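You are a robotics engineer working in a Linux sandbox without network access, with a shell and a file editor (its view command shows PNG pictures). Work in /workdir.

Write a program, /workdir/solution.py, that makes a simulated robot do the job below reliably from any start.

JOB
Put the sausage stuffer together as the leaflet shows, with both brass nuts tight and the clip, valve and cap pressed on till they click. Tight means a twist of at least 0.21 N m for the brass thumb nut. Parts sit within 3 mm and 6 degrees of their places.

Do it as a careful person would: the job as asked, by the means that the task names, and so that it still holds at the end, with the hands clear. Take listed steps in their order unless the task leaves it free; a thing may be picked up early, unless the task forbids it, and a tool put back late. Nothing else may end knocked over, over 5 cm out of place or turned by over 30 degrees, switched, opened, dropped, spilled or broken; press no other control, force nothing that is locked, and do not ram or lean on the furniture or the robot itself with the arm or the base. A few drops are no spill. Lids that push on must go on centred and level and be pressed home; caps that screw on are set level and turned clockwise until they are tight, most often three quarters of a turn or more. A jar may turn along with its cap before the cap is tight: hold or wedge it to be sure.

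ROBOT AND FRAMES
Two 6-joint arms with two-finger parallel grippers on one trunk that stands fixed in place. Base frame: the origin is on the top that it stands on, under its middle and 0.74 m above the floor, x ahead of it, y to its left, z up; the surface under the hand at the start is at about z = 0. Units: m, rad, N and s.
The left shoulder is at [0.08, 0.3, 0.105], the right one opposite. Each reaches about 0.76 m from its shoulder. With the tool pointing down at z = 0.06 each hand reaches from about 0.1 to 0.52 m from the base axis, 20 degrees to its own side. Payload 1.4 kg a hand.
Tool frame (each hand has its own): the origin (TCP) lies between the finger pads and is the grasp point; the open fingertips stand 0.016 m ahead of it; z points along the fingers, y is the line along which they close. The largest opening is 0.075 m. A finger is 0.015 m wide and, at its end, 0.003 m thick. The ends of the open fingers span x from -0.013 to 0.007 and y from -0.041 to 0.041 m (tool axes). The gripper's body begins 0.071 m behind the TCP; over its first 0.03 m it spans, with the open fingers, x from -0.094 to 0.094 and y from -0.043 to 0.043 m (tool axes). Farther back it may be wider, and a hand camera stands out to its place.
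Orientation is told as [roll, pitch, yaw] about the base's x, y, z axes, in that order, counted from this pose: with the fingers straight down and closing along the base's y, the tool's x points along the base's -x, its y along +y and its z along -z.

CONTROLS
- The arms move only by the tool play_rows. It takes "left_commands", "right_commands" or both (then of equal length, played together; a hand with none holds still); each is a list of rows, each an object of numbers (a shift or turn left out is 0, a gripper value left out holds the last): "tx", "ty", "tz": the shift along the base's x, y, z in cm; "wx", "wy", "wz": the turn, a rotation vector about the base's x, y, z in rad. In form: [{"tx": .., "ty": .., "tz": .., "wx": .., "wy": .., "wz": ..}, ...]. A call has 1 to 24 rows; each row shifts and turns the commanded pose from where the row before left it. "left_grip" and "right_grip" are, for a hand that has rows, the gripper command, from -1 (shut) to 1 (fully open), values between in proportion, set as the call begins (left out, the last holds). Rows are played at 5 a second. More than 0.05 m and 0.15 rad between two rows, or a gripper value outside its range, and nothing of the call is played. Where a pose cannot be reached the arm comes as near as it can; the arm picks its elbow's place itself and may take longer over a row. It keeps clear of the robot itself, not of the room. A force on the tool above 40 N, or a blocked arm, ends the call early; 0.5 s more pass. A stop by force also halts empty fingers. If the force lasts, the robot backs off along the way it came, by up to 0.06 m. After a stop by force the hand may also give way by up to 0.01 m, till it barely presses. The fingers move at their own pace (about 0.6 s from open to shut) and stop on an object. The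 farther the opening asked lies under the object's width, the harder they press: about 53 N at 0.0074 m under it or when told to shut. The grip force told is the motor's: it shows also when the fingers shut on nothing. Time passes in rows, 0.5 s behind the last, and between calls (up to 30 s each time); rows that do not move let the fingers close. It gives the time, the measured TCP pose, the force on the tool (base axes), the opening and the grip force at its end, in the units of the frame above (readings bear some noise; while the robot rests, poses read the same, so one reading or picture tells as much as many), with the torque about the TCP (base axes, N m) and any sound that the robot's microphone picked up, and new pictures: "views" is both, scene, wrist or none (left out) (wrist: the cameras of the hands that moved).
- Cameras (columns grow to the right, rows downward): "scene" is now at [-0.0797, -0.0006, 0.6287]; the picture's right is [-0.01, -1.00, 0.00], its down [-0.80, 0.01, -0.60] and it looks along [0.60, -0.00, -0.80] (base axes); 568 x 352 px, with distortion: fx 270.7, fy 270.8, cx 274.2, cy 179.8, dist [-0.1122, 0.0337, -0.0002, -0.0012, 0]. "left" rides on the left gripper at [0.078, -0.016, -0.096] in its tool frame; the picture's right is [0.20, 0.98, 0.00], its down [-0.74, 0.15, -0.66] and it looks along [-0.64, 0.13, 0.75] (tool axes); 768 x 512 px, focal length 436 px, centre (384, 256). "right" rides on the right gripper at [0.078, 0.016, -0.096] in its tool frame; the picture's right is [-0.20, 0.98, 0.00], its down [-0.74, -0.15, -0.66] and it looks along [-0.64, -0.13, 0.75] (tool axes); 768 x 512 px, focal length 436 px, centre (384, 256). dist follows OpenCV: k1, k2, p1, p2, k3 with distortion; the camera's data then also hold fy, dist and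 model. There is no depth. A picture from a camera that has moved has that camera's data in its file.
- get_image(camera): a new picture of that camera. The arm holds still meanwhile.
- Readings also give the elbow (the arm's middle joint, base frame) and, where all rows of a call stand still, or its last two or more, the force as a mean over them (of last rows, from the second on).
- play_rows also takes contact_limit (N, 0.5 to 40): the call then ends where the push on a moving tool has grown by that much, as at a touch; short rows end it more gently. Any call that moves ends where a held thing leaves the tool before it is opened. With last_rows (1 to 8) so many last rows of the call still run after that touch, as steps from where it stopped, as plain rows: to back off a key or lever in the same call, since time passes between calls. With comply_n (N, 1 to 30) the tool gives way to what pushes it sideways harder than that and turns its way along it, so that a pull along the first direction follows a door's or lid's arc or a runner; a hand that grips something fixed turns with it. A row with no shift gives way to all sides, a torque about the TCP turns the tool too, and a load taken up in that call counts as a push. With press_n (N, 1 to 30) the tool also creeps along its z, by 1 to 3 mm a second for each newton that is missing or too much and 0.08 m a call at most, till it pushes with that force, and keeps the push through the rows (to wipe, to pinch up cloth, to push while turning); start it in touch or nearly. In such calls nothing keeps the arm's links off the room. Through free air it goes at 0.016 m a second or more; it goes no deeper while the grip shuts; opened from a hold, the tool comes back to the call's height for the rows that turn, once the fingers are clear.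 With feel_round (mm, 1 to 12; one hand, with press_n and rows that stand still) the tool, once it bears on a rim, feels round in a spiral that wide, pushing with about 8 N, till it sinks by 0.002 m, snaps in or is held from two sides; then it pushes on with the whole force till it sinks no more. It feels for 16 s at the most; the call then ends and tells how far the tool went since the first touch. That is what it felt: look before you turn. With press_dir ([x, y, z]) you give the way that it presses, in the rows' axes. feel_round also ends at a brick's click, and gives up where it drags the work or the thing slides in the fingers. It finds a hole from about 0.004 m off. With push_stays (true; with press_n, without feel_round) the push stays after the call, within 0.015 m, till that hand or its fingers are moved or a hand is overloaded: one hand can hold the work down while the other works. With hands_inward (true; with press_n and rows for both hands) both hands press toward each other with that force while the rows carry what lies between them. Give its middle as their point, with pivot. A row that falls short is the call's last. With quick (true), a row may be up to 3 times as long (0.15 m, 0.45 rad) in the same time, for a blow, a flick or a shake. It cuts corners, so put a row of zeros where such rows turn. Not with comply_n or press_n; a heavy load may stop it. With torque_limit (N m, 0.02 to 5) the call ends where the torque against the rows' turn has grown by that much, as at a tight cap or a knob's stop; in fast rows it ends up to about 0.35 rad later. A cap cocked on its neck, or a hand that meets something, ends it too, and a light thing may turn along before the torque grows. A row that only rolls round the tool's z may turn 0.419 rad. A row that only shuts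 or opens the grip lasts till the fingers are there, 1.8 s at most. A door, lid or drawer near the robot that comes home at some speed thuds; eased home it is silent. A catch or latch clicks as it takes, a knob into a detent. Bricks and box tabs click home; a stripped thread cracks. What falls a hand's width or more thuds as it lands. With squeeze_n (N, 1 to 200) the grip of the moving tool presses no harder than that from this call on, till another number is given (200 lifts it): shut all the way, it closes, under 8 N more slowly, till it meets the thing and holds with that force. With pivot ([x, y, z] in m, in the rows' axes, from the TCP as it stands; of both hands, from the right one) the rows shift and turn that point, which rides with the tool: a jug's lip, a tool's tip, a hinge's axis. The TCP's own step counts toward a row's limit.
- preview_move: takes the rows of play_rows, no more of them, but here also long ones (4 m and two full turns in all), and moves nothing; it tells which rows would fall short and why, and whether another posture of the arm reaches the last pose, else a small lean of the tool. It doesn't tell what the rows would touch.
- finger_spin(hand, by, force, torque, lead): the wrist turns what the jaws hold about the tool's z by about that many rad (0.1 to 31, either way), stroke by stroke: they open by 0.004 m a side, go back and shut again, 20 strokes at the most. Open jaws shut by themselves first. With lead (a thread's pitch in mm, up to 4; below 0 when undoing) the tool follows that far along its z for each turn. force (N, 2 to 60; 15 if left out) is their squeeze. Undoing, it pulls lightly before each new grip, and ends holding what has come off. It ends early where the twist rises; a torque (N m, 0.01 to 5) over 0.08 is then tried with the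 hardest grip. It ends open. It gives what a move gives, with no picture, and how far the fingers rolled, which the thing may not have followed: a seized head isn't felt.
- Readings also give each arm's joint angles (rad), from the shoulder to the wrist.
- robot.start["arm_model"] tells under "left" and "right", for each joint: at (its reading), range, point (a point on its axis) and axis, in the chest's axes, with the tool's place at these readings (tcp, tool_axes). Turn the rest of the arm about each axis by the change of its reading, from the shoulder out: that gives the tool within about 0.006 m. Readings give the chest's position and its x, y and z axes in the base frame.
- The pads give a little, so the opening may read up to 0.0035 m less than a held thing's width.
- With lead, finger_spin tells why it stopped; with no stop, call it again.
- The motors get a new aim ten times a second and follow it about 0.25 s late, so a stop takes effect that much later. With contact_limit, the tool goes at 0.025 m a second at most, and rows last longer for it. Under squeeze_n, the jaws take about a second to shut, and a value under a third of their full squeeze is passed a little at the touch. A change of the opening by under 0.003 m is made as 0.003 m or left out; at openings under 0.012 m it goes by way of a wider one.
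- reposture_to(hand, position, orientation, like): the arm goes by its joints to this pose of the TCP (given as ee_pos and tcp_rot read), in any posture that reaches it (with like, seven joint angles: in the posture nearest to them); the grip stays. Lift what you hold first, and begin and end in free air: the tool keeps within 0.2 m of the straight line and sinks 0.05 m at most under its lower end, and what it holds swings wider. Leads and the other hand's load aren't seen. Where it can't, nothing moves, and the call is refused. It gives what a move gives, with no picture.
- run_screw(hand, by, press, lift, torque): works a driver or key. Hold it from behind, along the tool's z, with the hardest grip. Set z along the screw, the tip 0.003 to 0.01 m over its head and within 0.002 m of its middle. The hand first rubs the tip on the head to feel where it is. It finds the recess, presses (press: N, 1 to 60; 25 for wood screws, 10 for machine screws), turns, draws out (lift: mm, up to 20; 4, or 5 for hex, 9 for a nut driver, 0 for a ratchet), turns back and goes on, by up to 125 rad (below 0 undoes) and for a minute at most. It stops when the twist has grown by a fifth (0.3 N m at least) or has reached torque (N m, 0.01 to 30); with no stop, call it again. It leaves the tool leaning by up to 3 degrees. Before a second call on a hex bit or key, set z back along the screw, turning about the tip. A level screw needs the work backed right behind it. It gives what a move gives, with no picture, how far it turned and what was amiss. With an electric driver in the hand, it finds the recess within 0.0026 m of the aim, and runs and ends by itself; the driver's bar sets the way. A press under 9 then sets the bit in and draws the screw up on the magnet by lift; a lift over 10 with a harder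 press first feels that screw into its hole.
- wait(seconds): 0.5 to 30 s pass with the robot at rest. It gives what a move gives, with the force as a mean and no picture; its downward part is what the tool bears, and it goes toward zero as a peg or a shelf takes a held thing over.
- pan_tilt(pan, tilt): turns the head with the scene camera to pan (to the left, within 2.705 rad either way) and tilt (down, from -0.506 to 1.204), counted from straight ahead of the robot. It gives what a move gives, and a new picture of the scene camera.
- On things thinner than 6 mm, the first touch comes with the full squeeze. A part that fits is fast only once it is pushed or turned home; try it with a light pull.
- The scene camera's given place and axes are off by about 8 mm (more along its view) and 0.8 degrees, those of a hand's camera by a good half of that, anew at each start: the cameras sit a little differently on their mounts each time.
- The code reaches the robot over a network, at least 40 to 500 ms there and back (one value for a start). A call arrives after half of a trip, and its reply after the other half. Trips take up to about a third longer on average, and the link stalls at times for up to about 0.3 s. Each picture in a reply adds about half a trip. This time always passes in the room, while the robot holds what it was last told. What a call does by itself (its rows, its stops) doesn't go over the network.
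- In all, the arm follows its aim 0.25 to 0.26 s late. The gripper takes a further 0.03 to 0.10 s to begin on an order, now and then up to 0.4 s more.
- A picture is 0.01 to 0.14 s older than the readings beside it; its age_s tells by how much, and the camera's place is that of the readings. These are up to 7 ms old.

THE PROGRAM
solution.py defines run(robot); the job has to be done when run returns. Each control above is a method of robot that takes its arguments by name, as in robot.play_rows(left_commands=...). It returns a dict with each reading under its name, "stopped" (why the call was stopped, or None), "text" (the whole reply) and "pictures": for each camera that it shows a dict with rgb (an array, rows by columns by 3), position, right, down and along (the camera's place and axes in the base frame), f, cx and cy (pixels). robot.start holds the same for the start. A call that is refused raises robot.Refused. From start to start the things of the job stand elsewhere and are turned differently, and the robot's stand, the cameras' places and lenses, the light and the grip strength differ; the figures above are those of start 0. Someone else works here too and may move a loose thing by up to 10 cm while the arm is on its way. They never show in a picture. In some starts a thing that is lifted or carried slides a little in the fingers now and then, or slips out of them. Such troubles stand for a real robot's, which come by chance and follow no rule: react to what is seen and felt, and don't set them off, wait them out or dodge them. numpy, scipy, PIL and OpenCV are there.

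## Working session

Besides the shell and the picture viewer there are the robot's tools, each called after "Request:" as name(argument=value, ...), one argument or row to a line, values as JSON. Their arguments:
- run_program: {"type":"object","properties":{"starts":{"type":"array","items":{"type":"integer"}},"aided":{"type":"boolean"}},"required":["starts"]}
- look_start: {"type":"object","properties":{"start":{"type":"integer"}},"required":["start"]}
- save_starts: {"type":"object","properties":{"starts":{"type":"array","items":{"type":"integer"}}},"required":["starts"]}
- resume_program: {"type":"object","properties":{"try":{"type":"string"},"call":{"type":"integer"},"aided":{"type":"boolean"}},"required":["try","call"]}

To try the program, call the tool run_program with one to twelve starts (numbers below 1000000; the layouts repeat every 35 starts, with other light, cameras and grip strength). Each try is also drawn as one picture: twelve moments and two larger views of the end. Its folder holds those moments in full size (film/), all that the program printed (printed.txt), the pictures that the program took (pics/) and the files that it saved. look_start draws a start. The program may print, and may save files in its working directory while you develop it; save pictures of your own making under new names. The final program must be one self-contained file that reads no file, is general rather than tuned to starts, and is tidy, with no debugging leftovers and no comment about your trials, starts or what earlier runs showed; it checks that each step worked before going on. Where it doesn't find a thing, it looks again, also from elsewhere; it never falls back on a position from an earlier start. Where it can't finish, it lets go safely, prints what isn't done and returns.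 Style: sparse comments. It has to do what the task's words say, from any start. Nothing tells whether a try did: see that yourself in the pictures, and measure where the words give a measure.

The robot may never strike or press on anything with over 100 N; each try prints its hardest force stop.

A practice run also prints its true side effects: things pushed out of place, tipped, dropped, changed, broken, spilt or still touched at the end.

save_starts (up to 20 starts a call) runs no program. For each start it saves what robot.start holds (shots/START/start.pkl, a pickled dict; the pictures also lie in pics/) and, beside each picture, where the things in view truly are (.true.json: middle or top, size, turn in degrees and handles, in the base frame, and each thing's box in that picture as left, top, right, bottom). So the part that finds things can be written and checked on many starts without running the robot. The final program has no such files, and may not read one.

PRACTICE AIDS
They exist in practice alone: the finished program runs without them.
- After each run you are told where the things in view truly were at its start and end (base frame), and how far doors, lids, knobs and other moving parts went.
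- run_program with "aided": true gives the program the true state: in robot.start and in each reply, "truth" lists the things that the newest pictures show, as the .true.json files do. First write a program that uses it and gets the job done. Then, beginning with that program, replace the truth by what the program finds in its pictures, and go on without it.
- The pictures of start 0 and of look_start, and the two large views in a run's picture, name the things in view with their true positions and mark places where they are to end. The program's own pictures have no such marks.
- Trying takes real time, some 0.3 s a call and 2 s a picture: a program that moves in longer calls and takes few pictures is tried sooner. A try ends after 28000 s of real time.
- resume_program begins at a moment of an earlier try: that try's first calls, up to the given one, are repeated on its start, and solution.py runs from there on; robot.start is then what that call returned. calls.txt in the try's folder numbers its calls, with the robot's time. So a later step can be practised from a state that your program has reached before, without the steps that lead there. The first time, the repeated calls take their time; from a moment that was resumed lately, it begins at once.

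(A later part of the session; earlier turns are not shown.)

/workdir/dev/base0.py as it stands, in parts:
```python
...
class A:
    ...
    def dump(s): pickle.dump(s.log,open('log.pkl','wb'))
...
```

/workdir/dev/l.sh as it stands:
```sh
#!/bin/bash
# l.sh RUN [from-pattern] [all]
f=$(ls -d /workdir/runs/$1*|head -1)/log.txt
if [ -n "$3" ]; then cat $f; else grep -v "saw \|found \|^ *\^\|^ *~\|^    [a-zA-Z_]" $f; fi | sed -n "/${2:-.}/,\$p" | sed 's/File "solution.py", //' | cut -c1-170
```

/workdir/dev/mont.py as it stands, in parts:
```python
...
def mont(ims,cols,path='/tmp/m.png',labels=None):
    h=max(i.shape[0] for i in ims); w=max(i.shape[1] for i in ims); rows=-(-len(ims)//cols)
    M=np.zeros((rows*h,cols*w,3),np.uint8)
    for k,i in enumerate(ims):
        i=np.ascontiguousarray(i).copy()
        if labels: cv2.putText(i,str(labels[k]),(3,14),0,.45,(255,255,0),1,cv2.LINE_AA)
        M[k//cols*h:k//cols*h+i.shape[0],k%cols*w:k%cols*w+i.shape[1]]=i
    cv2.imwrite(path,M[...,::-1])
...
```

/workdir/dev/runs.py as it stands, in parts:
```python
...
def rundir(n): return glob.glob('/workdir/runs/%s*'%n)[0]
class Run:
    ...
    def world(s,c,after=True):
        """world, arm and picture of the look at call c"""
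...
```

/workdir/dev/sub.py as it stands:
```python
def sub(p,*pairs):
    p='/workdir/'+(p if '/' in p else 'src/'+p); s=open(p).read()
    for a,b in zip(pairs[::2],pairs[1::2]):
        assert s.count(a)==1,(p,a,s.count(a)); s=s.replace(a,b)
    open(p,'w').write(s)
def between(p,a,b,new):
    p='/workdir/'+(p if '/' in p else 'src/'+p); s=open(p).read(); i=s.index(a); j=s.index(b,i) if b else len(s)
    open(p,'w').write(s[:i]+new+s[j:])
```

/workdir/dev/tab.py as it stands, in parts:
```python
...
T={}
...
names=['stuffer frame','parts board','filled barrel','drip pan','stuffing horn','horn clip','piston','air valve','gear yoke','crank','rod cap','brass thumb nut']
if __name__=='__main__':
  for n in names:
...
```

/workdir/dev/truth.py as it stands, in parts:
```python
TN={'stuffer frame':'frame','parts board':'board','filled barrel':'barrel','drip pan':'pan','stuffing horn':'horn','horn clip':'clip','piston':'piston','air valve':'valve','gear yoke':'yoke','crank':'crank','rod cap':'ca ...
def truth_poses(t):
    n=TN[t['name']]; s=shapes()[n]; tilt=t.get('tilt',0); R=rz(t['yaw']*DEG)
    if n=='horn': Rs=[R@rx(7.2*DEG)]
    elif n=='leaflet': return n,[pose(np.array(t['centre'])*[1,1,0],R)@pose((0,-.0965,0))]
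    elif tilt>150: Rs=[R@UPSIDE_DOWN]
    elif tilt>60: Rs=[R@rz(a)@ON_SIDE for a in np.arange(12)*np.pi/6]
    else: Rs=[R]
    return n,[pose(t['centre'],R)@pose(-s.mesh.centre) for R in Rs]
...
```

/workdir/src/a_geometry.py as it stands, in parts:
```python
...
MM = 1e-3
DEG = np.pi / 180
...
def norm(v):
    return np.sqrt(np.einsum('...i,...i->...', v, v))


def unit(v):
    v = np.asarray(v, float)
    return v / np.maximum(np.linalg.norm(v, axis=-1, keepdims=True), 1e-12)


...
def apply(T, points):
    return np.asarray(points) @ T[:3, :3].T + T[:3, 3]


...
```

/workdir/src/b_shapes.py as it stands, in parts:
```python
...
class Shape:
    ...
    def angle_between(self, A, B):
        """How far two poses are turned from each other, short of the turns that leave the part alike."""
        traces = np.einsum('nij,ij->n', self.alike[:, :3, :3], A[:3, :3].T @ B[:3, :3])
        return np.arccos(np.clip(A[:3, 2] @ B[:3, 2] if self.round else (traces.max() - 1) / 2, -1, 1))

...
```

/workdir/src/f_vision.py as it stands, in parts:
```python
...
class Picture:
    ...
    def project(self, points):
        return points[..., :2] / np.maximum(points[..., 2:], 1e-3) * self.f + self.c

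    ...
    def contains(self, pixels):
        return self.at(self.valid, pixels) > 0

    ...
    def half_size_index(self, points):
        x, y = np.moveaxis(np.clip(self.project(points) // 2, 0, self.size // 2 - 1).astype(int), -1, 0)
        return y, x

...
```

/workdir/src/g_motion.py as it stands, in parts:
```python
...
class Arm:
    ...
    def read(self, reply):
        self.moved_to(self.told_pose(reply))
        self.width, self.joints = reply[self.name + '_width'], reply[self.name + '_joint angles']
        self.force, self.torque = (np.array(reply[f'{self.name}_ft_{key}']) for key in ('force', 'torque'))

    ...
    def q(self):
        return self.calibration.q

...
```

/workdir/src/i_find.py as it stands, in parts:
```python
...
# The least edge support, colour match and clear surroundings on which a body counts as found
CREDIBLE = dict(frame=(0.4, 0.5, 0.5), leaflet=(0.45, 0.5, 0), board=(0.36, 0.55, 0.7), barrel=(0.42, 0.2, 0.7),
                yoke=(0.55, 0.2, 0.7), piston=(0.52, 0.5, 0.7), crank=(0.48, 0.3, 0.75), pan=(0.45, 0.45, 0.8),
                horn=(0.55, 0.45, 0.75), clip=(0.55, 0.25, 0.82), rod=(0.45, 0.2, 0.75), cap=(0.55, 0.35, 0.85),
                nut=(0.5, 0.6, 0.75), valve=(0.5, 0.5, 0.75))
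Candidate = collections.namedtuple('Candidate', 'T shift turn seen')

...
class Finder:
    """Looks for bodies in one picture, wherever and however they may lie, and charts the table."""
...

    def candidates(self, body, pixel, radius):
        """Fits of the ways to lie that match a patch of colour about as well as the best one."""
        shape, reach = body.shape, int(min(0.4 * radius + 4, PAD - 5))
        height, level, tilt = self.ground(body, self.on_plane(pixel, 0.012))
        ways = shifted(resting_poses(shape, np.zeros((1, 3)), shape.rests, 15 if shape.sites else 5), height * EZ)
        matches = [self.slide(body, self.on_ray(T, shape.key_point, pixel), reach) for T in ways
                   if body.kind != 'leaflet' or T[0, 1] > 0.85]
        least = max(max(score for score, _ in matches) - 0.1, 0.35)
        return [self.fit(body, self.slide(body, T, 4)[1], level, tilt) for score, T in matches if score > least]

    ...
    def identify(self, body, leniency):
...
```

```bash
cd /workdir; cat dev/runs.py dev/lib.py dev/truth.py dev/o.py; ls runs/027_start1/pics | head -8; grep -h "FOUND\|LOST\|TROUBLE\|explore" runs/027_start1/log.txt | cut -c1-150
```

```text
exec(open('/workdir/dev/lib.py').read())
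_h=open('/workdir/dev/hooks.py').read(); DEV={}
exec(_h[_h.index('def restore'):_h.index('_measure = World')])
def rundir(n): return glob.glob('/workdir/runs/%s*'%n)[0]
class Run:
    class Refused(Exception): pass
    def __init__(s,n):
        s.d=rundir(n); s.log=pickle.load(open(s.d+'/log.pkl','rb')); s.k=0
        files=sorted(glob.glob(s.d+'/pics/*.png'),key=lambda f:int(os.path.basename(f).split('_')[0])); s.files={}
        by={}
        for f in files: by.setdefault(os.path.basename(f)[:-4].split('_')[1],[]).append((f,json.load(open(f[:-4]+'.json'))))
        for c,name,kw,r in s.log:
            for cam,p in r['pictures'].items():
                while by.get(cam):
                    f,j=by[cam].pop(0)
                    if abs(np.array(j['position'])-p['position']).max()<1e-6 and abs(np.array(j['along'])-p['along']).max()<1e-6: s.files[c,cam]=f; break
        s.byc={c:(name,kw,r) for c,name,kw,r in s.log}
        s.start=s.reply(0)
        if not s.start['pictures']: s.start['pictures']=pickle.load(open('/workdir/shots/0/start.pkl','rb'))['pictures']
        if os.path.exists(s.d+'/looks.pkl'): s.looks={l[0]:l for l in pickle.load(open(s.d+'/looks.pkl','rb'))}
    def reply(s,c):
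        r=dict(s.byc[c][2]); r['pictures']={cam:dict(p,rgb=cv2.imread(s.files[c,cam])[...,::-1]) for cam,p in r['pictures'].items()}; return r
    def __getattr__(s,name):
        if name not in ('play_rows','get_image','pan_tilt','wait'): raise AttributeError(name)
        def call(**kw):
            s.k+=1; assert s.log[s.k][1]==name,(s.k,name); return s.reply(s.log[s.k][0])
        return call
    def world(s,c,after=True):
        """world, arm and picture of the look at call c"""
        _,name,focus,st0,st1,widths=s.looks[c]; w=World(s)
        restore(w,pickle.loads(pickle.dumps(dict(st1 if after else st0,P=st0['P'].astype(float)))))
        for a,x in zip(w.arms,widths): a.width=x
        arm=w.arms[name=='right']; pic=Picture(s.reply(c)['pictures'][name],arm.table_tone)
        if not arm.held: pic.blank(pic.silhouette(hand_mesh(arm.gap_mm),inv(arm.camera.local)))
        w.focus=[w.bodies[i] for i in focus]
        return w,arm,pic
    def overlay(s,c,kinds=None,size=(700,470),full=False,plain=False,gain=1.3):
        w,arm,pic=s.world(c); V=inv(arm.camera.T)
        bs=[b for b in w.bodies if b.known and (b.kind in kinds if kinds else full or b in w.focus)]
        items=[(b.shape.mesh,V@b.T) for b in bs]; bl=w.blockers(arm.camera.T)
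        box=(0,0,*pic.size) if full else None
        if not full:
            px=Edges(pic,*items[0],[]).pixels if not kinds else np.concatenate([Edges(pic,m,T,[]).pixels for b,(m,T) in zip(bs,items) if b.kind==kinds[0]])
            if not kinds: px=Edges(pic,w.focus[0].shape.mesh,V@w.focus[0].T,[]).pixels
            box=(*(px.min(0)-25),*(px.max(0)+25)) if len(px) else None
        return show(pic,[] if plain else items,size,gain,False,bl,box)
def state(n,name='end',width=None):
    R=Run(n); w=World(R); restore(w,pickle.load(open(glob.glob(R.d+'/state_*%s.pkl'%name)[0],'rb')))
    c=int(os.path.basename(glob.glob(R.d+'/state_*%s.pkl'%name)[0]).split('_')[1])
    for k in range(c,-1,-1):
        if k in R.byc and 'left_width' in R.byc[k][2]: break
    for a in w.arms: a.width=R.byc[k][2][a.name+'_width']
    return R,w
import sys,os,pickle,json,glob,time
os.environ.setdefault('OMP_NUM_THREADS','1'); os.environ.setdefault('OPENBLAS_NUM_THREADS','1')
for f in sorted(glob.glob('/workdir/src/*.py')): exec(compile(open(f).read(),f,'exec'))
sys.path.insert(0,'/workdir/dev')
from mont import *
np.set_printoptions(linewidth=200,suppress=True,precision=2)
exec(open('/workdir/dev/truth.py').read())
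def note(*a): pass
TN={'stuffer frame':'frame','parts board':'board','filled barrel':'barrel','drip pan':'pan','stuffing horn':'horn','horn clip':'clip','piston':'piston','air valve':'valve','gear yoke':'yoke','crank':'crank','rod cap':'cap','brass thumb nut':'nut','toothed rod':'rod','leaflet':'leaflet'}
def truth_poses(t):
    n=TN[t['name']]; s=shapes()[n]; tilt=t.get('tilt',0); R=rz(t['yaw']*DEG)
    if n=='horn': Rs=[R@rx(7.2*DEG)]
    elif n=='leaflet': return n,[pose(np.array(t['centre'])*[1,1,0],R)@pose((0,-.0965,0))]
    elif tilt>150: Rs=[R@UPSIDE_DOWN]
    elif tilt>60: Rs=[R@rz(a)@ON_SIDE for a in np.arange(12)*np.pi/6]
    else: Rs=[R]
    return n,[pose(t['centre'],R)@pose(-s.mesh.centre) for R in Rs]
def show(pic,items,size=(400,300),gain=1.3,rot180=True,blockers=(),box=None):
    px=np.concatenate([Edges(pic,m,T,[b for b in list(items)+list(blockers) if b[0] is not m]).pixels for m,T in items]+[np.zeros((0,2))])
    if box is None and not len(px): box=(0,0,*pic.size)
    lo,hi=(px.min(0)-15,px.max(0)+15) if box is None else (np.array(box[:2]),np.array(box[2:]))
    c=(lo+hi)/2; w,h=size; s=min(w/(hi-lo)[0],h/(hi-lo)[1],5)
    im=crop(pic.rgb,c,w,h,s,rot=False,gain=gain).copy()
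    for u in (px-c)*s+[w/2,h/2]: cv2.circle(im,tuple((u*16).astype(int)),12,(0,255,0),-1,cv2.LINE_AA,4)
    return im[::-1,::-1] if rot180 else im
def why(w,arm,T,opening,ignore=()):
    balls=np.r_[placed_balls(T,hand_balls(round(opening/MM))),link_balls(arm.side,inverse(arm.side,T))[2:]]
    d={'floor':(balls[:,2]-balls[:,3]).min()}
    for b in w.bodies:
        if b.known and b not in ignore:
            g=b.shape.distance(apply(inv(b.T),balls[:,:3]))-balls[:,3]; d[b.kind+str(w.bodies.index(b))]=g.min()
    k=sorted(d,key=d.get)[:2]; return ' '.join('%s %.1f'%(n,d[n]/MM) for n in k)+' all %.1f'%(w.clearance(arm,T[None],opening,ignore=ignore)[0]/MM)
COL={RED:(190,50,40),STEEL:(170,170,175),MEAT:(200,110,100),WHITE:(240,240,240),BLUE:(50,90,220),BRASS:(200,160,40),BLACK:(60,60,60),WOOD:(210,170,110),PAPER:(230,230,230),HOLE:(20,20,20)}
def render(items,eye,at,size=(500,400),f=700):
    z=unit(np.subtract(at,eye)); x=unit(np.cross(z,EZ+1e-3*EX)); C=inv(pose(eye,np.c_[x,np.cross(z,x),z]))
    im=np.full((size[1],size[0],3),120,np.uint8); zb=np.full(size[::-1],9.)
    for m,T in items:
        M=C@T; q=apply(M,m.quads); n=m.normals@M[:3,:3].T
        for Q,N,c in zip(q,n,m.colours):
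            if (Q[:,2]<.02).any() or N@Q[0]>=0: continue
            px=Q[:,:2]/Q[:,2:]*f+np.array(size)/2; lo=np.clip(np.floor(px.min(0)).astype(int),0,size); hi=np.clip(np.ceil(px.max(0)).astype(int)+1,0,size)
            if (hi<=lo).any(): continue
            mk=np.zeros((hi-lo)[::-1],np.uint8); cv2.fillConvexPoly(mk,((px-lo)*8).round().astype(np.int32),1,8,3)
            yy,xx=np.nonzero(mk); yy+=lo[1]; xx+=lo[0]
            d=(N@Q[0])/np.minimum(N[0]*(xx-size[0]/2)/f+N[1]*(yy-size[1]/2)/f+N[2],-1e-6); k=d<zb[yy,xx]
            zb[yy[k],xx[k]]=d[k]; im[yy[k],xx[k]]=np.array(COL[c])*(.55+.45*abs(N@unit((.3,-.6,-.7))))
    return im
def scene(w): return [(b.shape.mesh,b.T) for b in w.bodies if b.known]
exec(open('/workdir/dev/runs.py').read())
R=Run(sys.argv[1]); ims=[]; lab=[]
for a in sys.argv[2:]:
    c,*k=a.split(':'); k=k[0].split(',') if k else None; plain=c.endswith('p'); full=c.endswith('f'); c=int(c.rstrip('pf'))
    ims.append(R.overlay(c,k,(640,430),full=full,plain=plain)); lab.append(a)
mont(ims,min(3,len(ims)) if len(ims)!=4 else 2,labels=lab)
000_left.json
000_left.png
000_right.json
000_right.png
000_scene.json
000_scene.png
007_scene.json
007_scene.png
#0 0s FOUND frame [415.8   59.28  84.93] sup 0.51 col 0.81 len 2056 sur 4.3 0
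#0 0s FOUND leaflet [623.42  48.29 130.72] sup 0.61 col 0.78 len 853 sur 2.0 1
#0 0s FOUND board [ 444.17 -228.39   17.  ] sup 0.53 col 0.72 len 654 sur 0.2 1
#0 0s FOUND yoke [ 200.22 -162.14   22.48] sup 0.68 col 0.79 len 756 sur 1.8 0
#5 16s explore [0.42 0.05 0.  ] None
#7 25s explore [ 0.46 -0.14  0.  ] right
#8 25s FOUND rod [ 654.17 -154.24    6.  ] sup 0.57 col 0.93 len 86 sur 0.0 1
#8 25s FOUND cap [ 353.54 -326.78   10.98] sup 0.76 col 0.68 len 115 sur 0.8 1
#8 25s FOUND nut [ 542.88 -245.51    9.  ] sup 0.73 col 0.88 len 178 sur 0.2 0
#12 48s explore [0.55 0.19 0.  ] left
#18 68s explore [ 0.22 -0.14  0.  ] right
#19 68s FOUND valve [ 350.84 -120.96    6.99] sup 0.66 col 0.81 len 84 sur 0.0 4
#22 81s explore [ 0.59 -0.01  0.  ] right
#27 92s explore [0.16 0.39 0.  ] left
#30 104s explore [0.18 0.12 0.  ] left
#31 104s FOUND barrel [454.77 231.04  47.5 ] sup 0.43 col 0.30 len 689 sur 2.3 0
#31 104s FOUND piston [157.98 117.47  17.95] sup 0.81 col 0.95 len 804 sur 3.5 21
#35 122s explore [ 0.59 -0.11  0.  ] right
#36 122s FOUND pan [531.98 636.1    6.85] sup 0.46 col 0.60 len 95 sur 0.7 8
#40 139s explore [0.59 0.12 0.  ] left
#41 139s FOUND clip [ 486.59 -507.01    8.81] sup 0.66 col 0.28 len 78 sur 0.7 29
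#45 156s explore [ 0.22 -0.14  0.  ] right
#51 172s explore [0.54 0.29 0.  ] left
#54 178s explore [0.47 0.49 0.  ] left
#58 186s explore [0.27 0.28 0.  ] left
#59 186s FOUND horn [255.17 273.35  11.9 ] sup 0.87 col 0.81 len 482 sur 0.8 0
#64 205s explore [ 0.13 -0.33  0.  ] left
#68 220s explore [0.58 0.03 0.  ] left
#75 239s explore [0.08 0.28 0.  ] right
#78 245s explore [ 0.22 -0.14  0.  ] right
#79 245s FOUND crank [ 274.76 -307.98   11.  ] sup 0.48 col 0.64 len 494 sur 1.0 0
#84 261s explore [0.17 0.11 0.  ] left
#89 273s explore [ 0.6  -0.12  0.  ] right
#92 278s explore [ 0.38 -0.34  0.  ] right
#97 288s explore [0.47 0.25 0.  ] left
#100 293s explore [0.58 0.11 0.  ] left
#106 304s explore [ 0.55 -0.25  0.  ] right
#109 310s explore [ 0.15 -0.17  0.  ] right
#113 319s explore [0. 0. 0.] right
#119 332s explore [0.27 0.28 0.  ] left
#125 347s explore [0.06 0.35 0.  ] right
#132 366s explore [ 0.08 -0.31  0.  ] left
#136 374s explore [ 0.6  -0.09  0.  ] left
#137 374s FOUND nut [ 422.91 -114.33   15.46] sup 0.41 col 0.66 len 181 sur 0.8 0
#142 389s TROUBLE the pan is not where it was
#147 400s TROUBLE the clip is not where it was
#154 411s TROUBLE the nut is not where it was
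```

```bash
cd /workdir; cat dev/mont.py; cat > dev/views.py <<'E'
exec(open('/workdir/dev/runs.py').read())
R=Run(sys.argv[1]); cs=[int(a) for a in sys.argv[2:]] or sorted(R.looks)[:20]
ims=[]
for c in cs:
    w,arm,pic=R.world(c); ims.append(cv2.resize(pic.rgb,(384,256),interpolation=cv2.INTER_AREA))
mont(ims,5,labels=[str(c) for c in cs])
E
python3 dev/views.py 027_start1/
```

```text
import cv2,numpy as np
def mont(ims,cols,path='/tmp/m.png',labels=None):
    h=max(i.shape[0] for i in ims); w=max(i.shape[1] for i in ims); rows=-(-len(ims)//cols)
    M=np.zeros((rows*h,cols*w,3),np.uint8)
    for k,i in enumerate(ims):
        i=np.ascontiguousarray(i).copy()
        if labels: cv2.putText(i,str(labels[k]),(3,14),0,.45,(255,255,0),1,cv2.LINE_AA)
        M[k//cols*h:k//cols*h+i.shape[0],k%cols*w:k%cols*w+i.shape[1]]=i
    cv2.imwrite(path,M[...,::-1])
def crop(im,c,w,h,s,rot=True,gain=1):
    M=np.array([[1/s,0,c[0]-w/2/s],[0,1/s,c[1]-h/2/s]])
    o=cv2.warpAffine(im,M,(w,h),flags=cv2.INTER_CUBIC|cv2.WARP_INVERSE_MAP)
    if gain!=1: o=(255*(o/255.)**(1/gain)).astype(np.uint8)
    return o[::-1,::-1] if rot else oTraceback (most recent call last):
  File "/workdir/dev/views.py", line 2, in <module>
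    R=Run(sys.argv[1]); cs=[int(a) for a in sys.argv[2:]] or sorted(R.looks)[:20]
  File "<string>", line 8, in __init__
NotADirectoryError: [Errno 20] Not a directory: '/workdir/runs/027_start1/log.txt/log.pkl'
```

View /tmp/m.png

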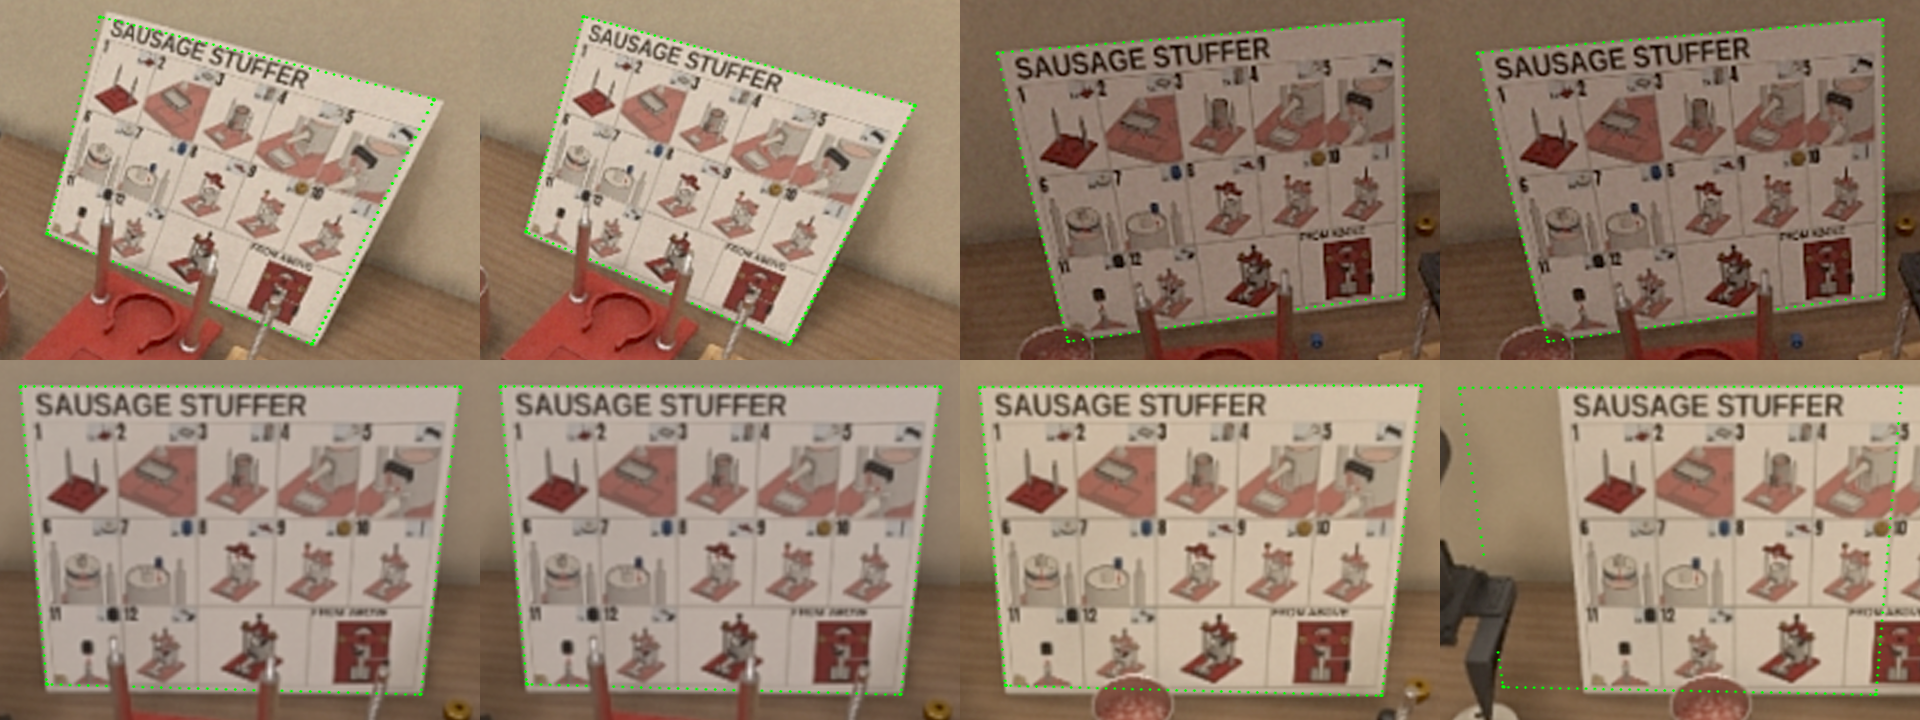

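```bash
cd /workdir; python3 - <<'E'
import sys; sys.path.insert(0,'dev')
from sub import *
sub('dev/runs.py',"def rundir(n): return glob.glob('/workdir/runs/%s*'%n)[0]","""def rundir(n):
    if '.' in n: return '/workdir/runs/%03d_start%s'%(int(n.split('.')[0]),n.split('.')[1])
    return glob.glob('/workdir/runs/%s*'%n)[0]""")
sub('dev/l.sh',"f=$(ls -d /workdir/runs/$1*|head -1)/log.txt","""if [[ $1 == *.* ]]; then f=$(printf /workdir/runs/%03d_start%s/log.txt ${1%.*} ${1#*.}); else f=$(ls -d /workdir/runs/$1*|head -1)/log.txt; fi""")
E
python3 dev/views.py 27.1
```

```text
(no output)
```

View /tmp/m.png

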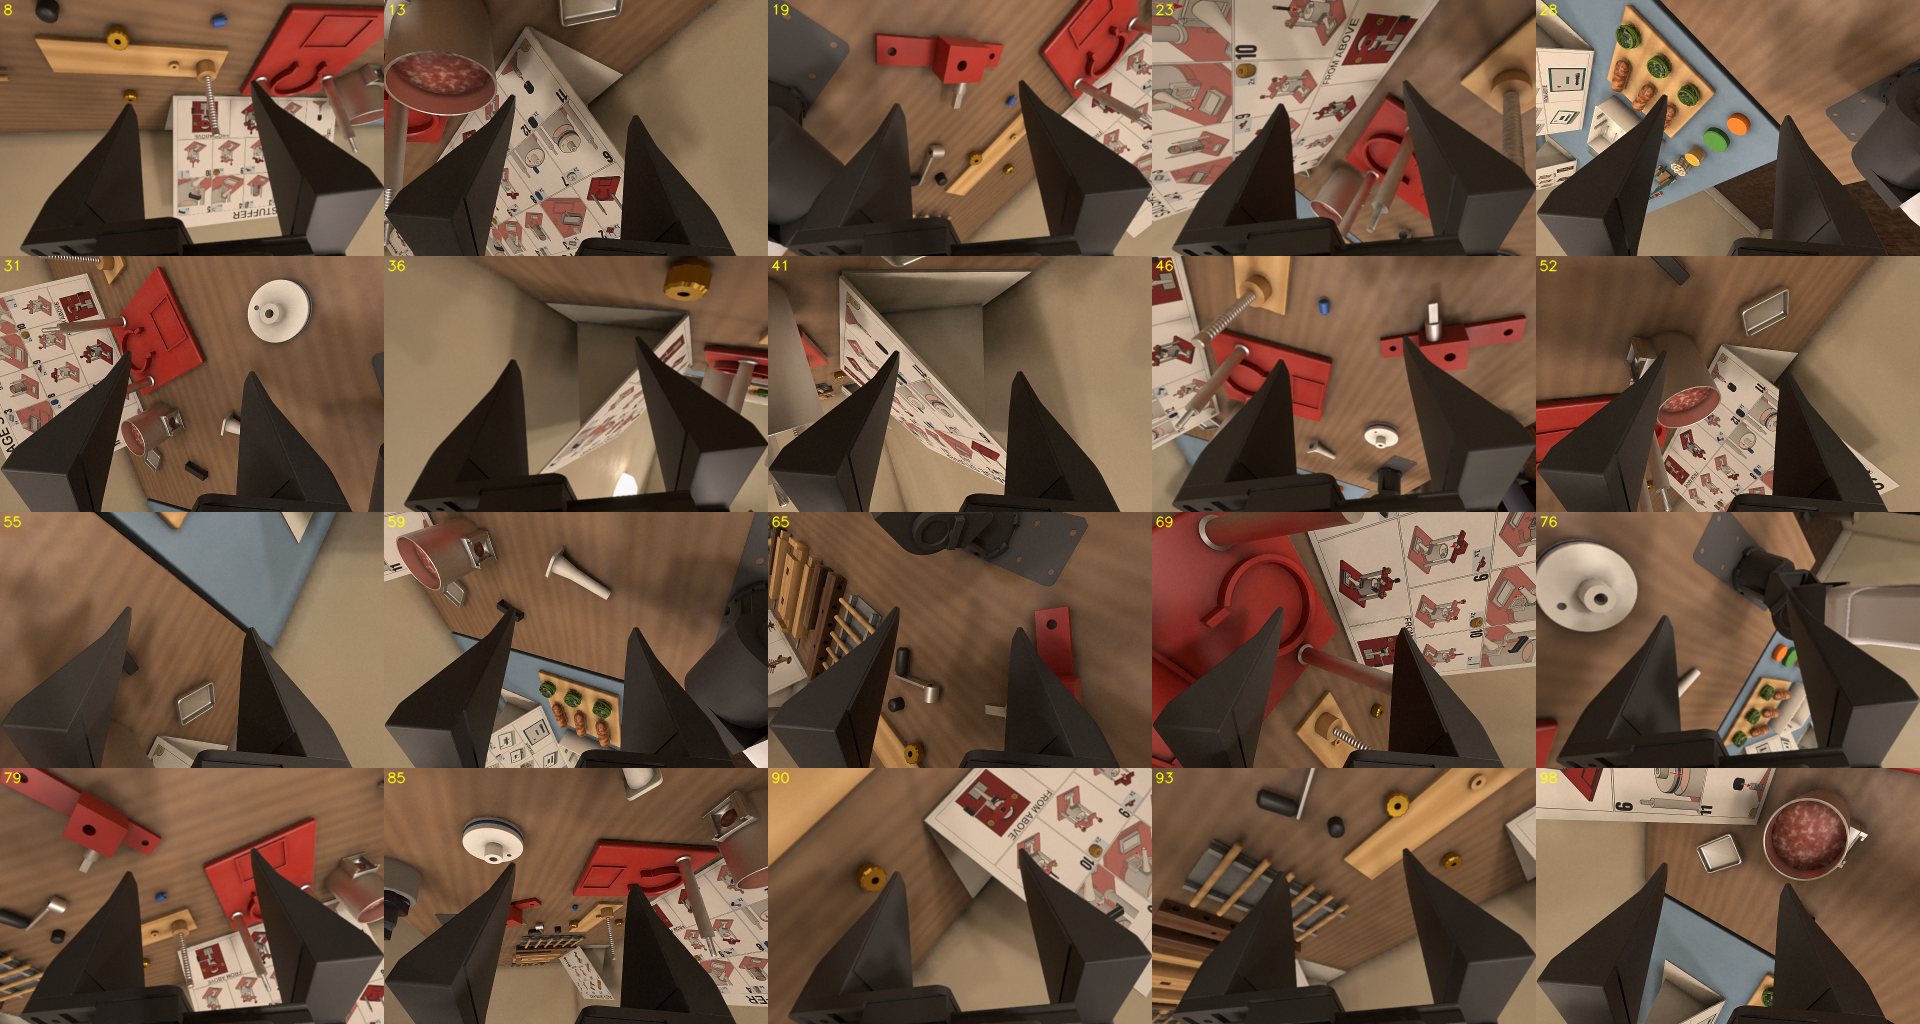

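```bash
cd /workdir; cat dev/tab.py | head -20; cat > dev/cands.py <<'E'
"""cands.py OUT RUN.start ... : labelled candidates for every kind in every look"""
exec(open('/workdir/dev/runs.py').read())
def truths(R):
    out={}
    for c,name,kw,r in R.log:
        th=r.get('truth') or []
        for t in th['things'] if isinstance(th,dict) else th:
            if t['name'] in TN: out.setdefault(c,[]).append(t)
    return out
def truth_at(TR,c):
    cur={}
    for k in sorted(TR,key=lambda k:-abs(k-c)):
        nuts=[t for t in TR[k] if 'nut' in t['name']]
        for t in TR[k]:
            if t in nuts:
                for key in [q for q in cur if q.startswith('nut') and norm(np.subtract(cur[q]['centre'],t['centre']))<.03]: del cur[key]
                cur['nut%d_%d'%(k,nuts.index(t))]=t
            else: cur[TN[t['name']]]=t
    return list(cur.values())
rows=[]; CUR={}
def note(*a):
    if a[0]!='candidate': return
    _,body,seen,shown,apart,f=a; T=f.camera.T@seen.T; mid=apply(T,body.shape.mesh.centre)
    ts=[t for t in CUR['t'] if TN[t['name']]==body.kind]; d=ang=999
    if ts:
        t=min(ts,key=lambda t:norm(mid-t['centre'])); d=norm(mid-t['centre'])/MM; ang=min(body.shape.angle_between(T,X) for X in truth_poses(t)[1])/DEG
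    ray=mid-f.eye
    rows.append(dict(run=CUR['run'],c=CUR['c'],kind=body.kind,sup=seen.support,col=seen.colour,len=seen.length,sur=seen.surprise,shown=shown,apart=apart,d=d,ang=ang,range=norm(ray),elev=np.arcsin(-unit(ray)[2])/DEG,mid=mid,T=seen.T))
Finder.adopt=lambda *a:None
if __name__=='__main__':
  kinds=os.environ.get('KINDS','board,barrel,yoke,piston,crank,pan,horn,clip,rod,cap,nut,valve').split(',')
  for n in sys.argv[2:]:
    R=Run(n); TR=truths(R)
    for c in sorted(R.looks):
        w,arm,pic=R.world(c); CUR.update(run=n,c=c,t=truth_at(TR,c))
        for b in w.bodies:
            ts=[t for t in CUR['t'] if TN[t['name']]==b.kind]
            if b.known and b.kind not in ('frame','leaflet') and (b.kind!='board' or min(norm(b.middle-t['centre']) for t in ts)>.02): b.known=False
        f=Finder(w,pic,arm.camera)
        for k in kinds:
            b=w[k]; was=b.known; b.known=False; b.ghosts=[]
            # truth in view?
            for t in CUR['t']:
                if TN[t['name']]==k:
                    p=apply(f.view,np.array([t['centre']])); ray=t['centre']-f.eye
                    if p[0,2]>0 and pic.contains(pic.project(p))[0] and not f.robot[pic.half_size_index(p)][0]:
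                        rows.append(dict(run=n,c=c,kind=k,inview=1,range=norm(ray),elev=np.arcsin(-unit(ray)[2])/DEG,px=pic.project(p)[0]))
            f.identify(b,0); b.known=was
  pickle.dump(rows,open(sys.argv[1],'wb'))
E
time (python3 dev/cands.py /tmp/c1.pkl 27.{0,1,2,3,4,5} & python3 dev/cands.py /tmp/c2.pkl 27.{6,7,8,9,10,11}; wait)
```

```text
import json,glob,os,collections
T={}
for i in range(35):
    if not os.path.exists(f'shots/{i}'): continue
    d={}
    for f in glob.glob(f'shots/{i}/pics/*.true.json'):
        for t in json.load(open(f))['things']:
            d[(t['name'],tuple(t['centre']))]=t
    T[i]=list(d.values())
names=['stuffer frame','parts board','filled barrel','drip pan','stuffing horn','horn clip','piston','air valve','gear yoke','crank','rod cap','brass thumb nut']
if __name__=='__main__':
  for n in names:
    print(n, set(tuple(t['size']) for i in T for t in T[i] if t['name']==n))
    print('  '+' | '.join(f"{i}:{int(t['centre'][0]*1000)},{int(t['centre'][1]*1000)},{int(t['centre'][2]*1000)},{int(t['yaw'])}"+(f",t{t['tilt']}" if t['tilt'] else '') for i in T for t in T[i] if t['name']==n))
  print(collections.Counter(t['name'] for i in T for t in T[i]))
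Still running in the background as job /tmp/bash_jobs.1000/870b4f417a7e (pid 7375).
```

```bash
cd /workdir; tail -5 /tmp/bash_jobs.1000/870b4f417a7e/stderr; cat > dev/cstat.py <<'E'
import pickle,sys,numpy as np,collections
rows=[r for f in sys.argv[1].split(',') for r in pickle.load(open(f,'rb'))]
lim=float(sys.argv[2]) if len(sys.argv)>2 else .45
kinds=sys.argv[3].split(',') if len(sys.argv)>3 else 'board,barrel,yoke,piston,crank,pan,horn,clip,rod,cap,nut,valve'.split(',')
src=open('/workdir/src/i_find.py').read(); exec(src[src.index('CREDIBLE'):src.index('Candidate')])
for k in kinds:
    rs=[r for r in rows if r['kind']==k and r['range']<lim and r['elev']>25]; iv=[r for r in rs if 'inview' in r]; cs=[r for r in rs if 'sup' in r]
    ok=lambda r:(np.array([r['sup'],r['col'],r['apart'],r['shown']])>np.r_[CREDIBLE[k],.65]).all() and r['sur']<20
    tr=[r for r in cs if r['d']<25]; fa=[r for r in cs if r['d']>=25]
    q=lambda rs,f:'%.2f/%.2f/%.2f'%tuple(np.percentile([r[f] for r in rs],(10,50,90))) if rs else '-'
    print('%-6s inview %3d true %3d pass %3d (wrong way %d) false %3d pass %2d | T sup %s col %s apart %s | F sup %s'%(k,len(iv),len(tr),sum(map(ok,tr)),sum(ok(r) and r['ang']>25 for r in tr),len(fa),sum(map(ok,fa)),q(tr,'sup'),q(tr,'col'),q(tr,'apart'),q(fa,'sup')))
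    if len(sys.argv)>4:
        for r in [r for r in fa if ok(r)]+[r for r in tr if not ok(r) and r['shown']>.65]:
            print('    ',r['run'],r['c'],'T' if r['d']<25 else 'F','sup %.2f col %.2f ap %.2f sh %.2f len %d sur %.0f rng %.2f el %d ang %d'%tuple(r[f] for f in 'sup col apart shown len sur range elev ang'.split()),(r['mid']*1000).astype(int))
E
python3 dev/cstat.py /tmp/c1.pkl,/tmp/c2.pkl .45; python3 dev/cstat.py /tmp/c1.pkl,/tmp/c2.pkl .35 | cut -c1-70
```

```text
real	23m7.855s
user	42m40.875s
sys	0m1.171s
board  inview  58 true  61 pass  30 (wrong way 0) false  83 pass  2 | T sup 0.57/0.70/0.77 col 0.63/0.71/0.78 apart 0.90/0.96/0.98 | F sup 0.30/0.45/0.61
barrel inview  38 true  27 pass  13 (wrong way 3) false  22 pass  0 | T sup 0.18/0.62/0.76 col 0.26/0.43/0.62 apart 0.83/0.98/1.00 | F sup 0.18/0.22/0.37
yoke   inview  51 true  43 pass  31 (wrong way 0) false  27 pass  2 | T sup 0.70/0.83/0.87 col 0.51/0.70/0.81 apart 0.83/0.95/0.98 | F sup 0.18/0.25/0.60
piston inview  45 true  51 pass  40 (wrong way 0) false 257 pass  0 | T sup 0.72/0.80/0.84 col 0.79/0.91/0.96 apart 0.73/0.97/0.99 | F sup 0.16/0.23/0.30
crank  inview  36 true  39 pass  20 (wrong way 0) false 304 pass  0 | T sup 0.40/0.69/0.76 col 0.51/0.63/0.70 apart 0.73/0.97/0.99 | F sup 0.23/0.32/0.44
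pan    inview  33 true  43 pass  28 (wrong way 0) false 384 pass  0 | T sup 0.48/0.71/0.78 col 0.71/0.81/0.95 apart 0.85/0.95/0.99 | F sup 0.20/0.29/0.40
horn   inview  33 true  42 pass  25 (wrong way 0) false 456 pass  0 | T sup 0.50/0.81/0.89 col 0.61/0.81/0.93 apart 0.88/0.96/0.99 | F sup 0.22/0.33/0.46
clip   inview  31 true  35 pass  29 (wrong way 2) false 331 pass  2 | T sup 0.60/0.76/0.84 col 0.41/0.59/0.73 apart 0.90/0.96/0.99 | F sup 0.29/0.40/0.56
rod    inview  56 true  50 pass  31 (wrong way 0) false 486 pass 19 | T sup 0.52/0.69/0.82 col 0.37/0.55/0.71 apart 0.91/1.00/1.00 | F sup 0.21/0.37/0.53
cap    inview  49 true  57 pass  46 (wrong way 1) false 351 pass  3 | T sup 0.74/0.86/0.92 col 0.46/0.57/0.67 apart 0.94/0.99/0.99 | F sup 0.28/0.41/0.55
nut    inview  88 true 101 pass  73 (wrong way 0) false 155 pass  2 | T sup 0.46/0.69/0.78 col 0.78/0.88/0.92 apart 0.82/0.98/0.99 | F sup 0.23/0.34/0.46
valve  inview  45 true  47 pass  43 (wrong way 0) false 101 pass  0 | T sup 0.58/0.73/0.85 col 0.74/0.84/0.90 apart 0.87/0.98/1.00 | F sup 0.18/0.33/0.46
board  inview  27 true  27 pass   6 (wrong way 0) false  46 pass  1 | 
barrel inview  22 true  17 pass   5 (wrong way 0) false  15 pass  0 | 
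yoke   inview  40 true  30 pass  23 (wrong way 0) false  21 pass  2 | 
piston inview  35 true  39 pass  30 (wrong way 0) false 121 pass  0 | 
crank  inview  22 true  21 pass  11 (wrong way 0) false 171 pass  0 | 
pan    inview  24 true  32 pass  20 (wrong way 0) false 210 pass  0 | 
horn   inview  24 true  30 pass  19 (wrong way 0) false 273 pass  0 | 
clip   inview  22 true  25 pass  19 (wrong way 0) false 181 pass  0 | 
rod    inview  36 true  31 pass  18 (wrong way 0) false 298 pass  3 | 
cap    inview  25 true  32 pass  25 (wrong way 1) false 208 pass  0 | 
nut    inview  44 true  56 pass  36 (wrong way 0) false  60 pass  0 | 
valve  inview  29 true  29 pass  28 (wrong way 0) false  60 pass  0 | 
```

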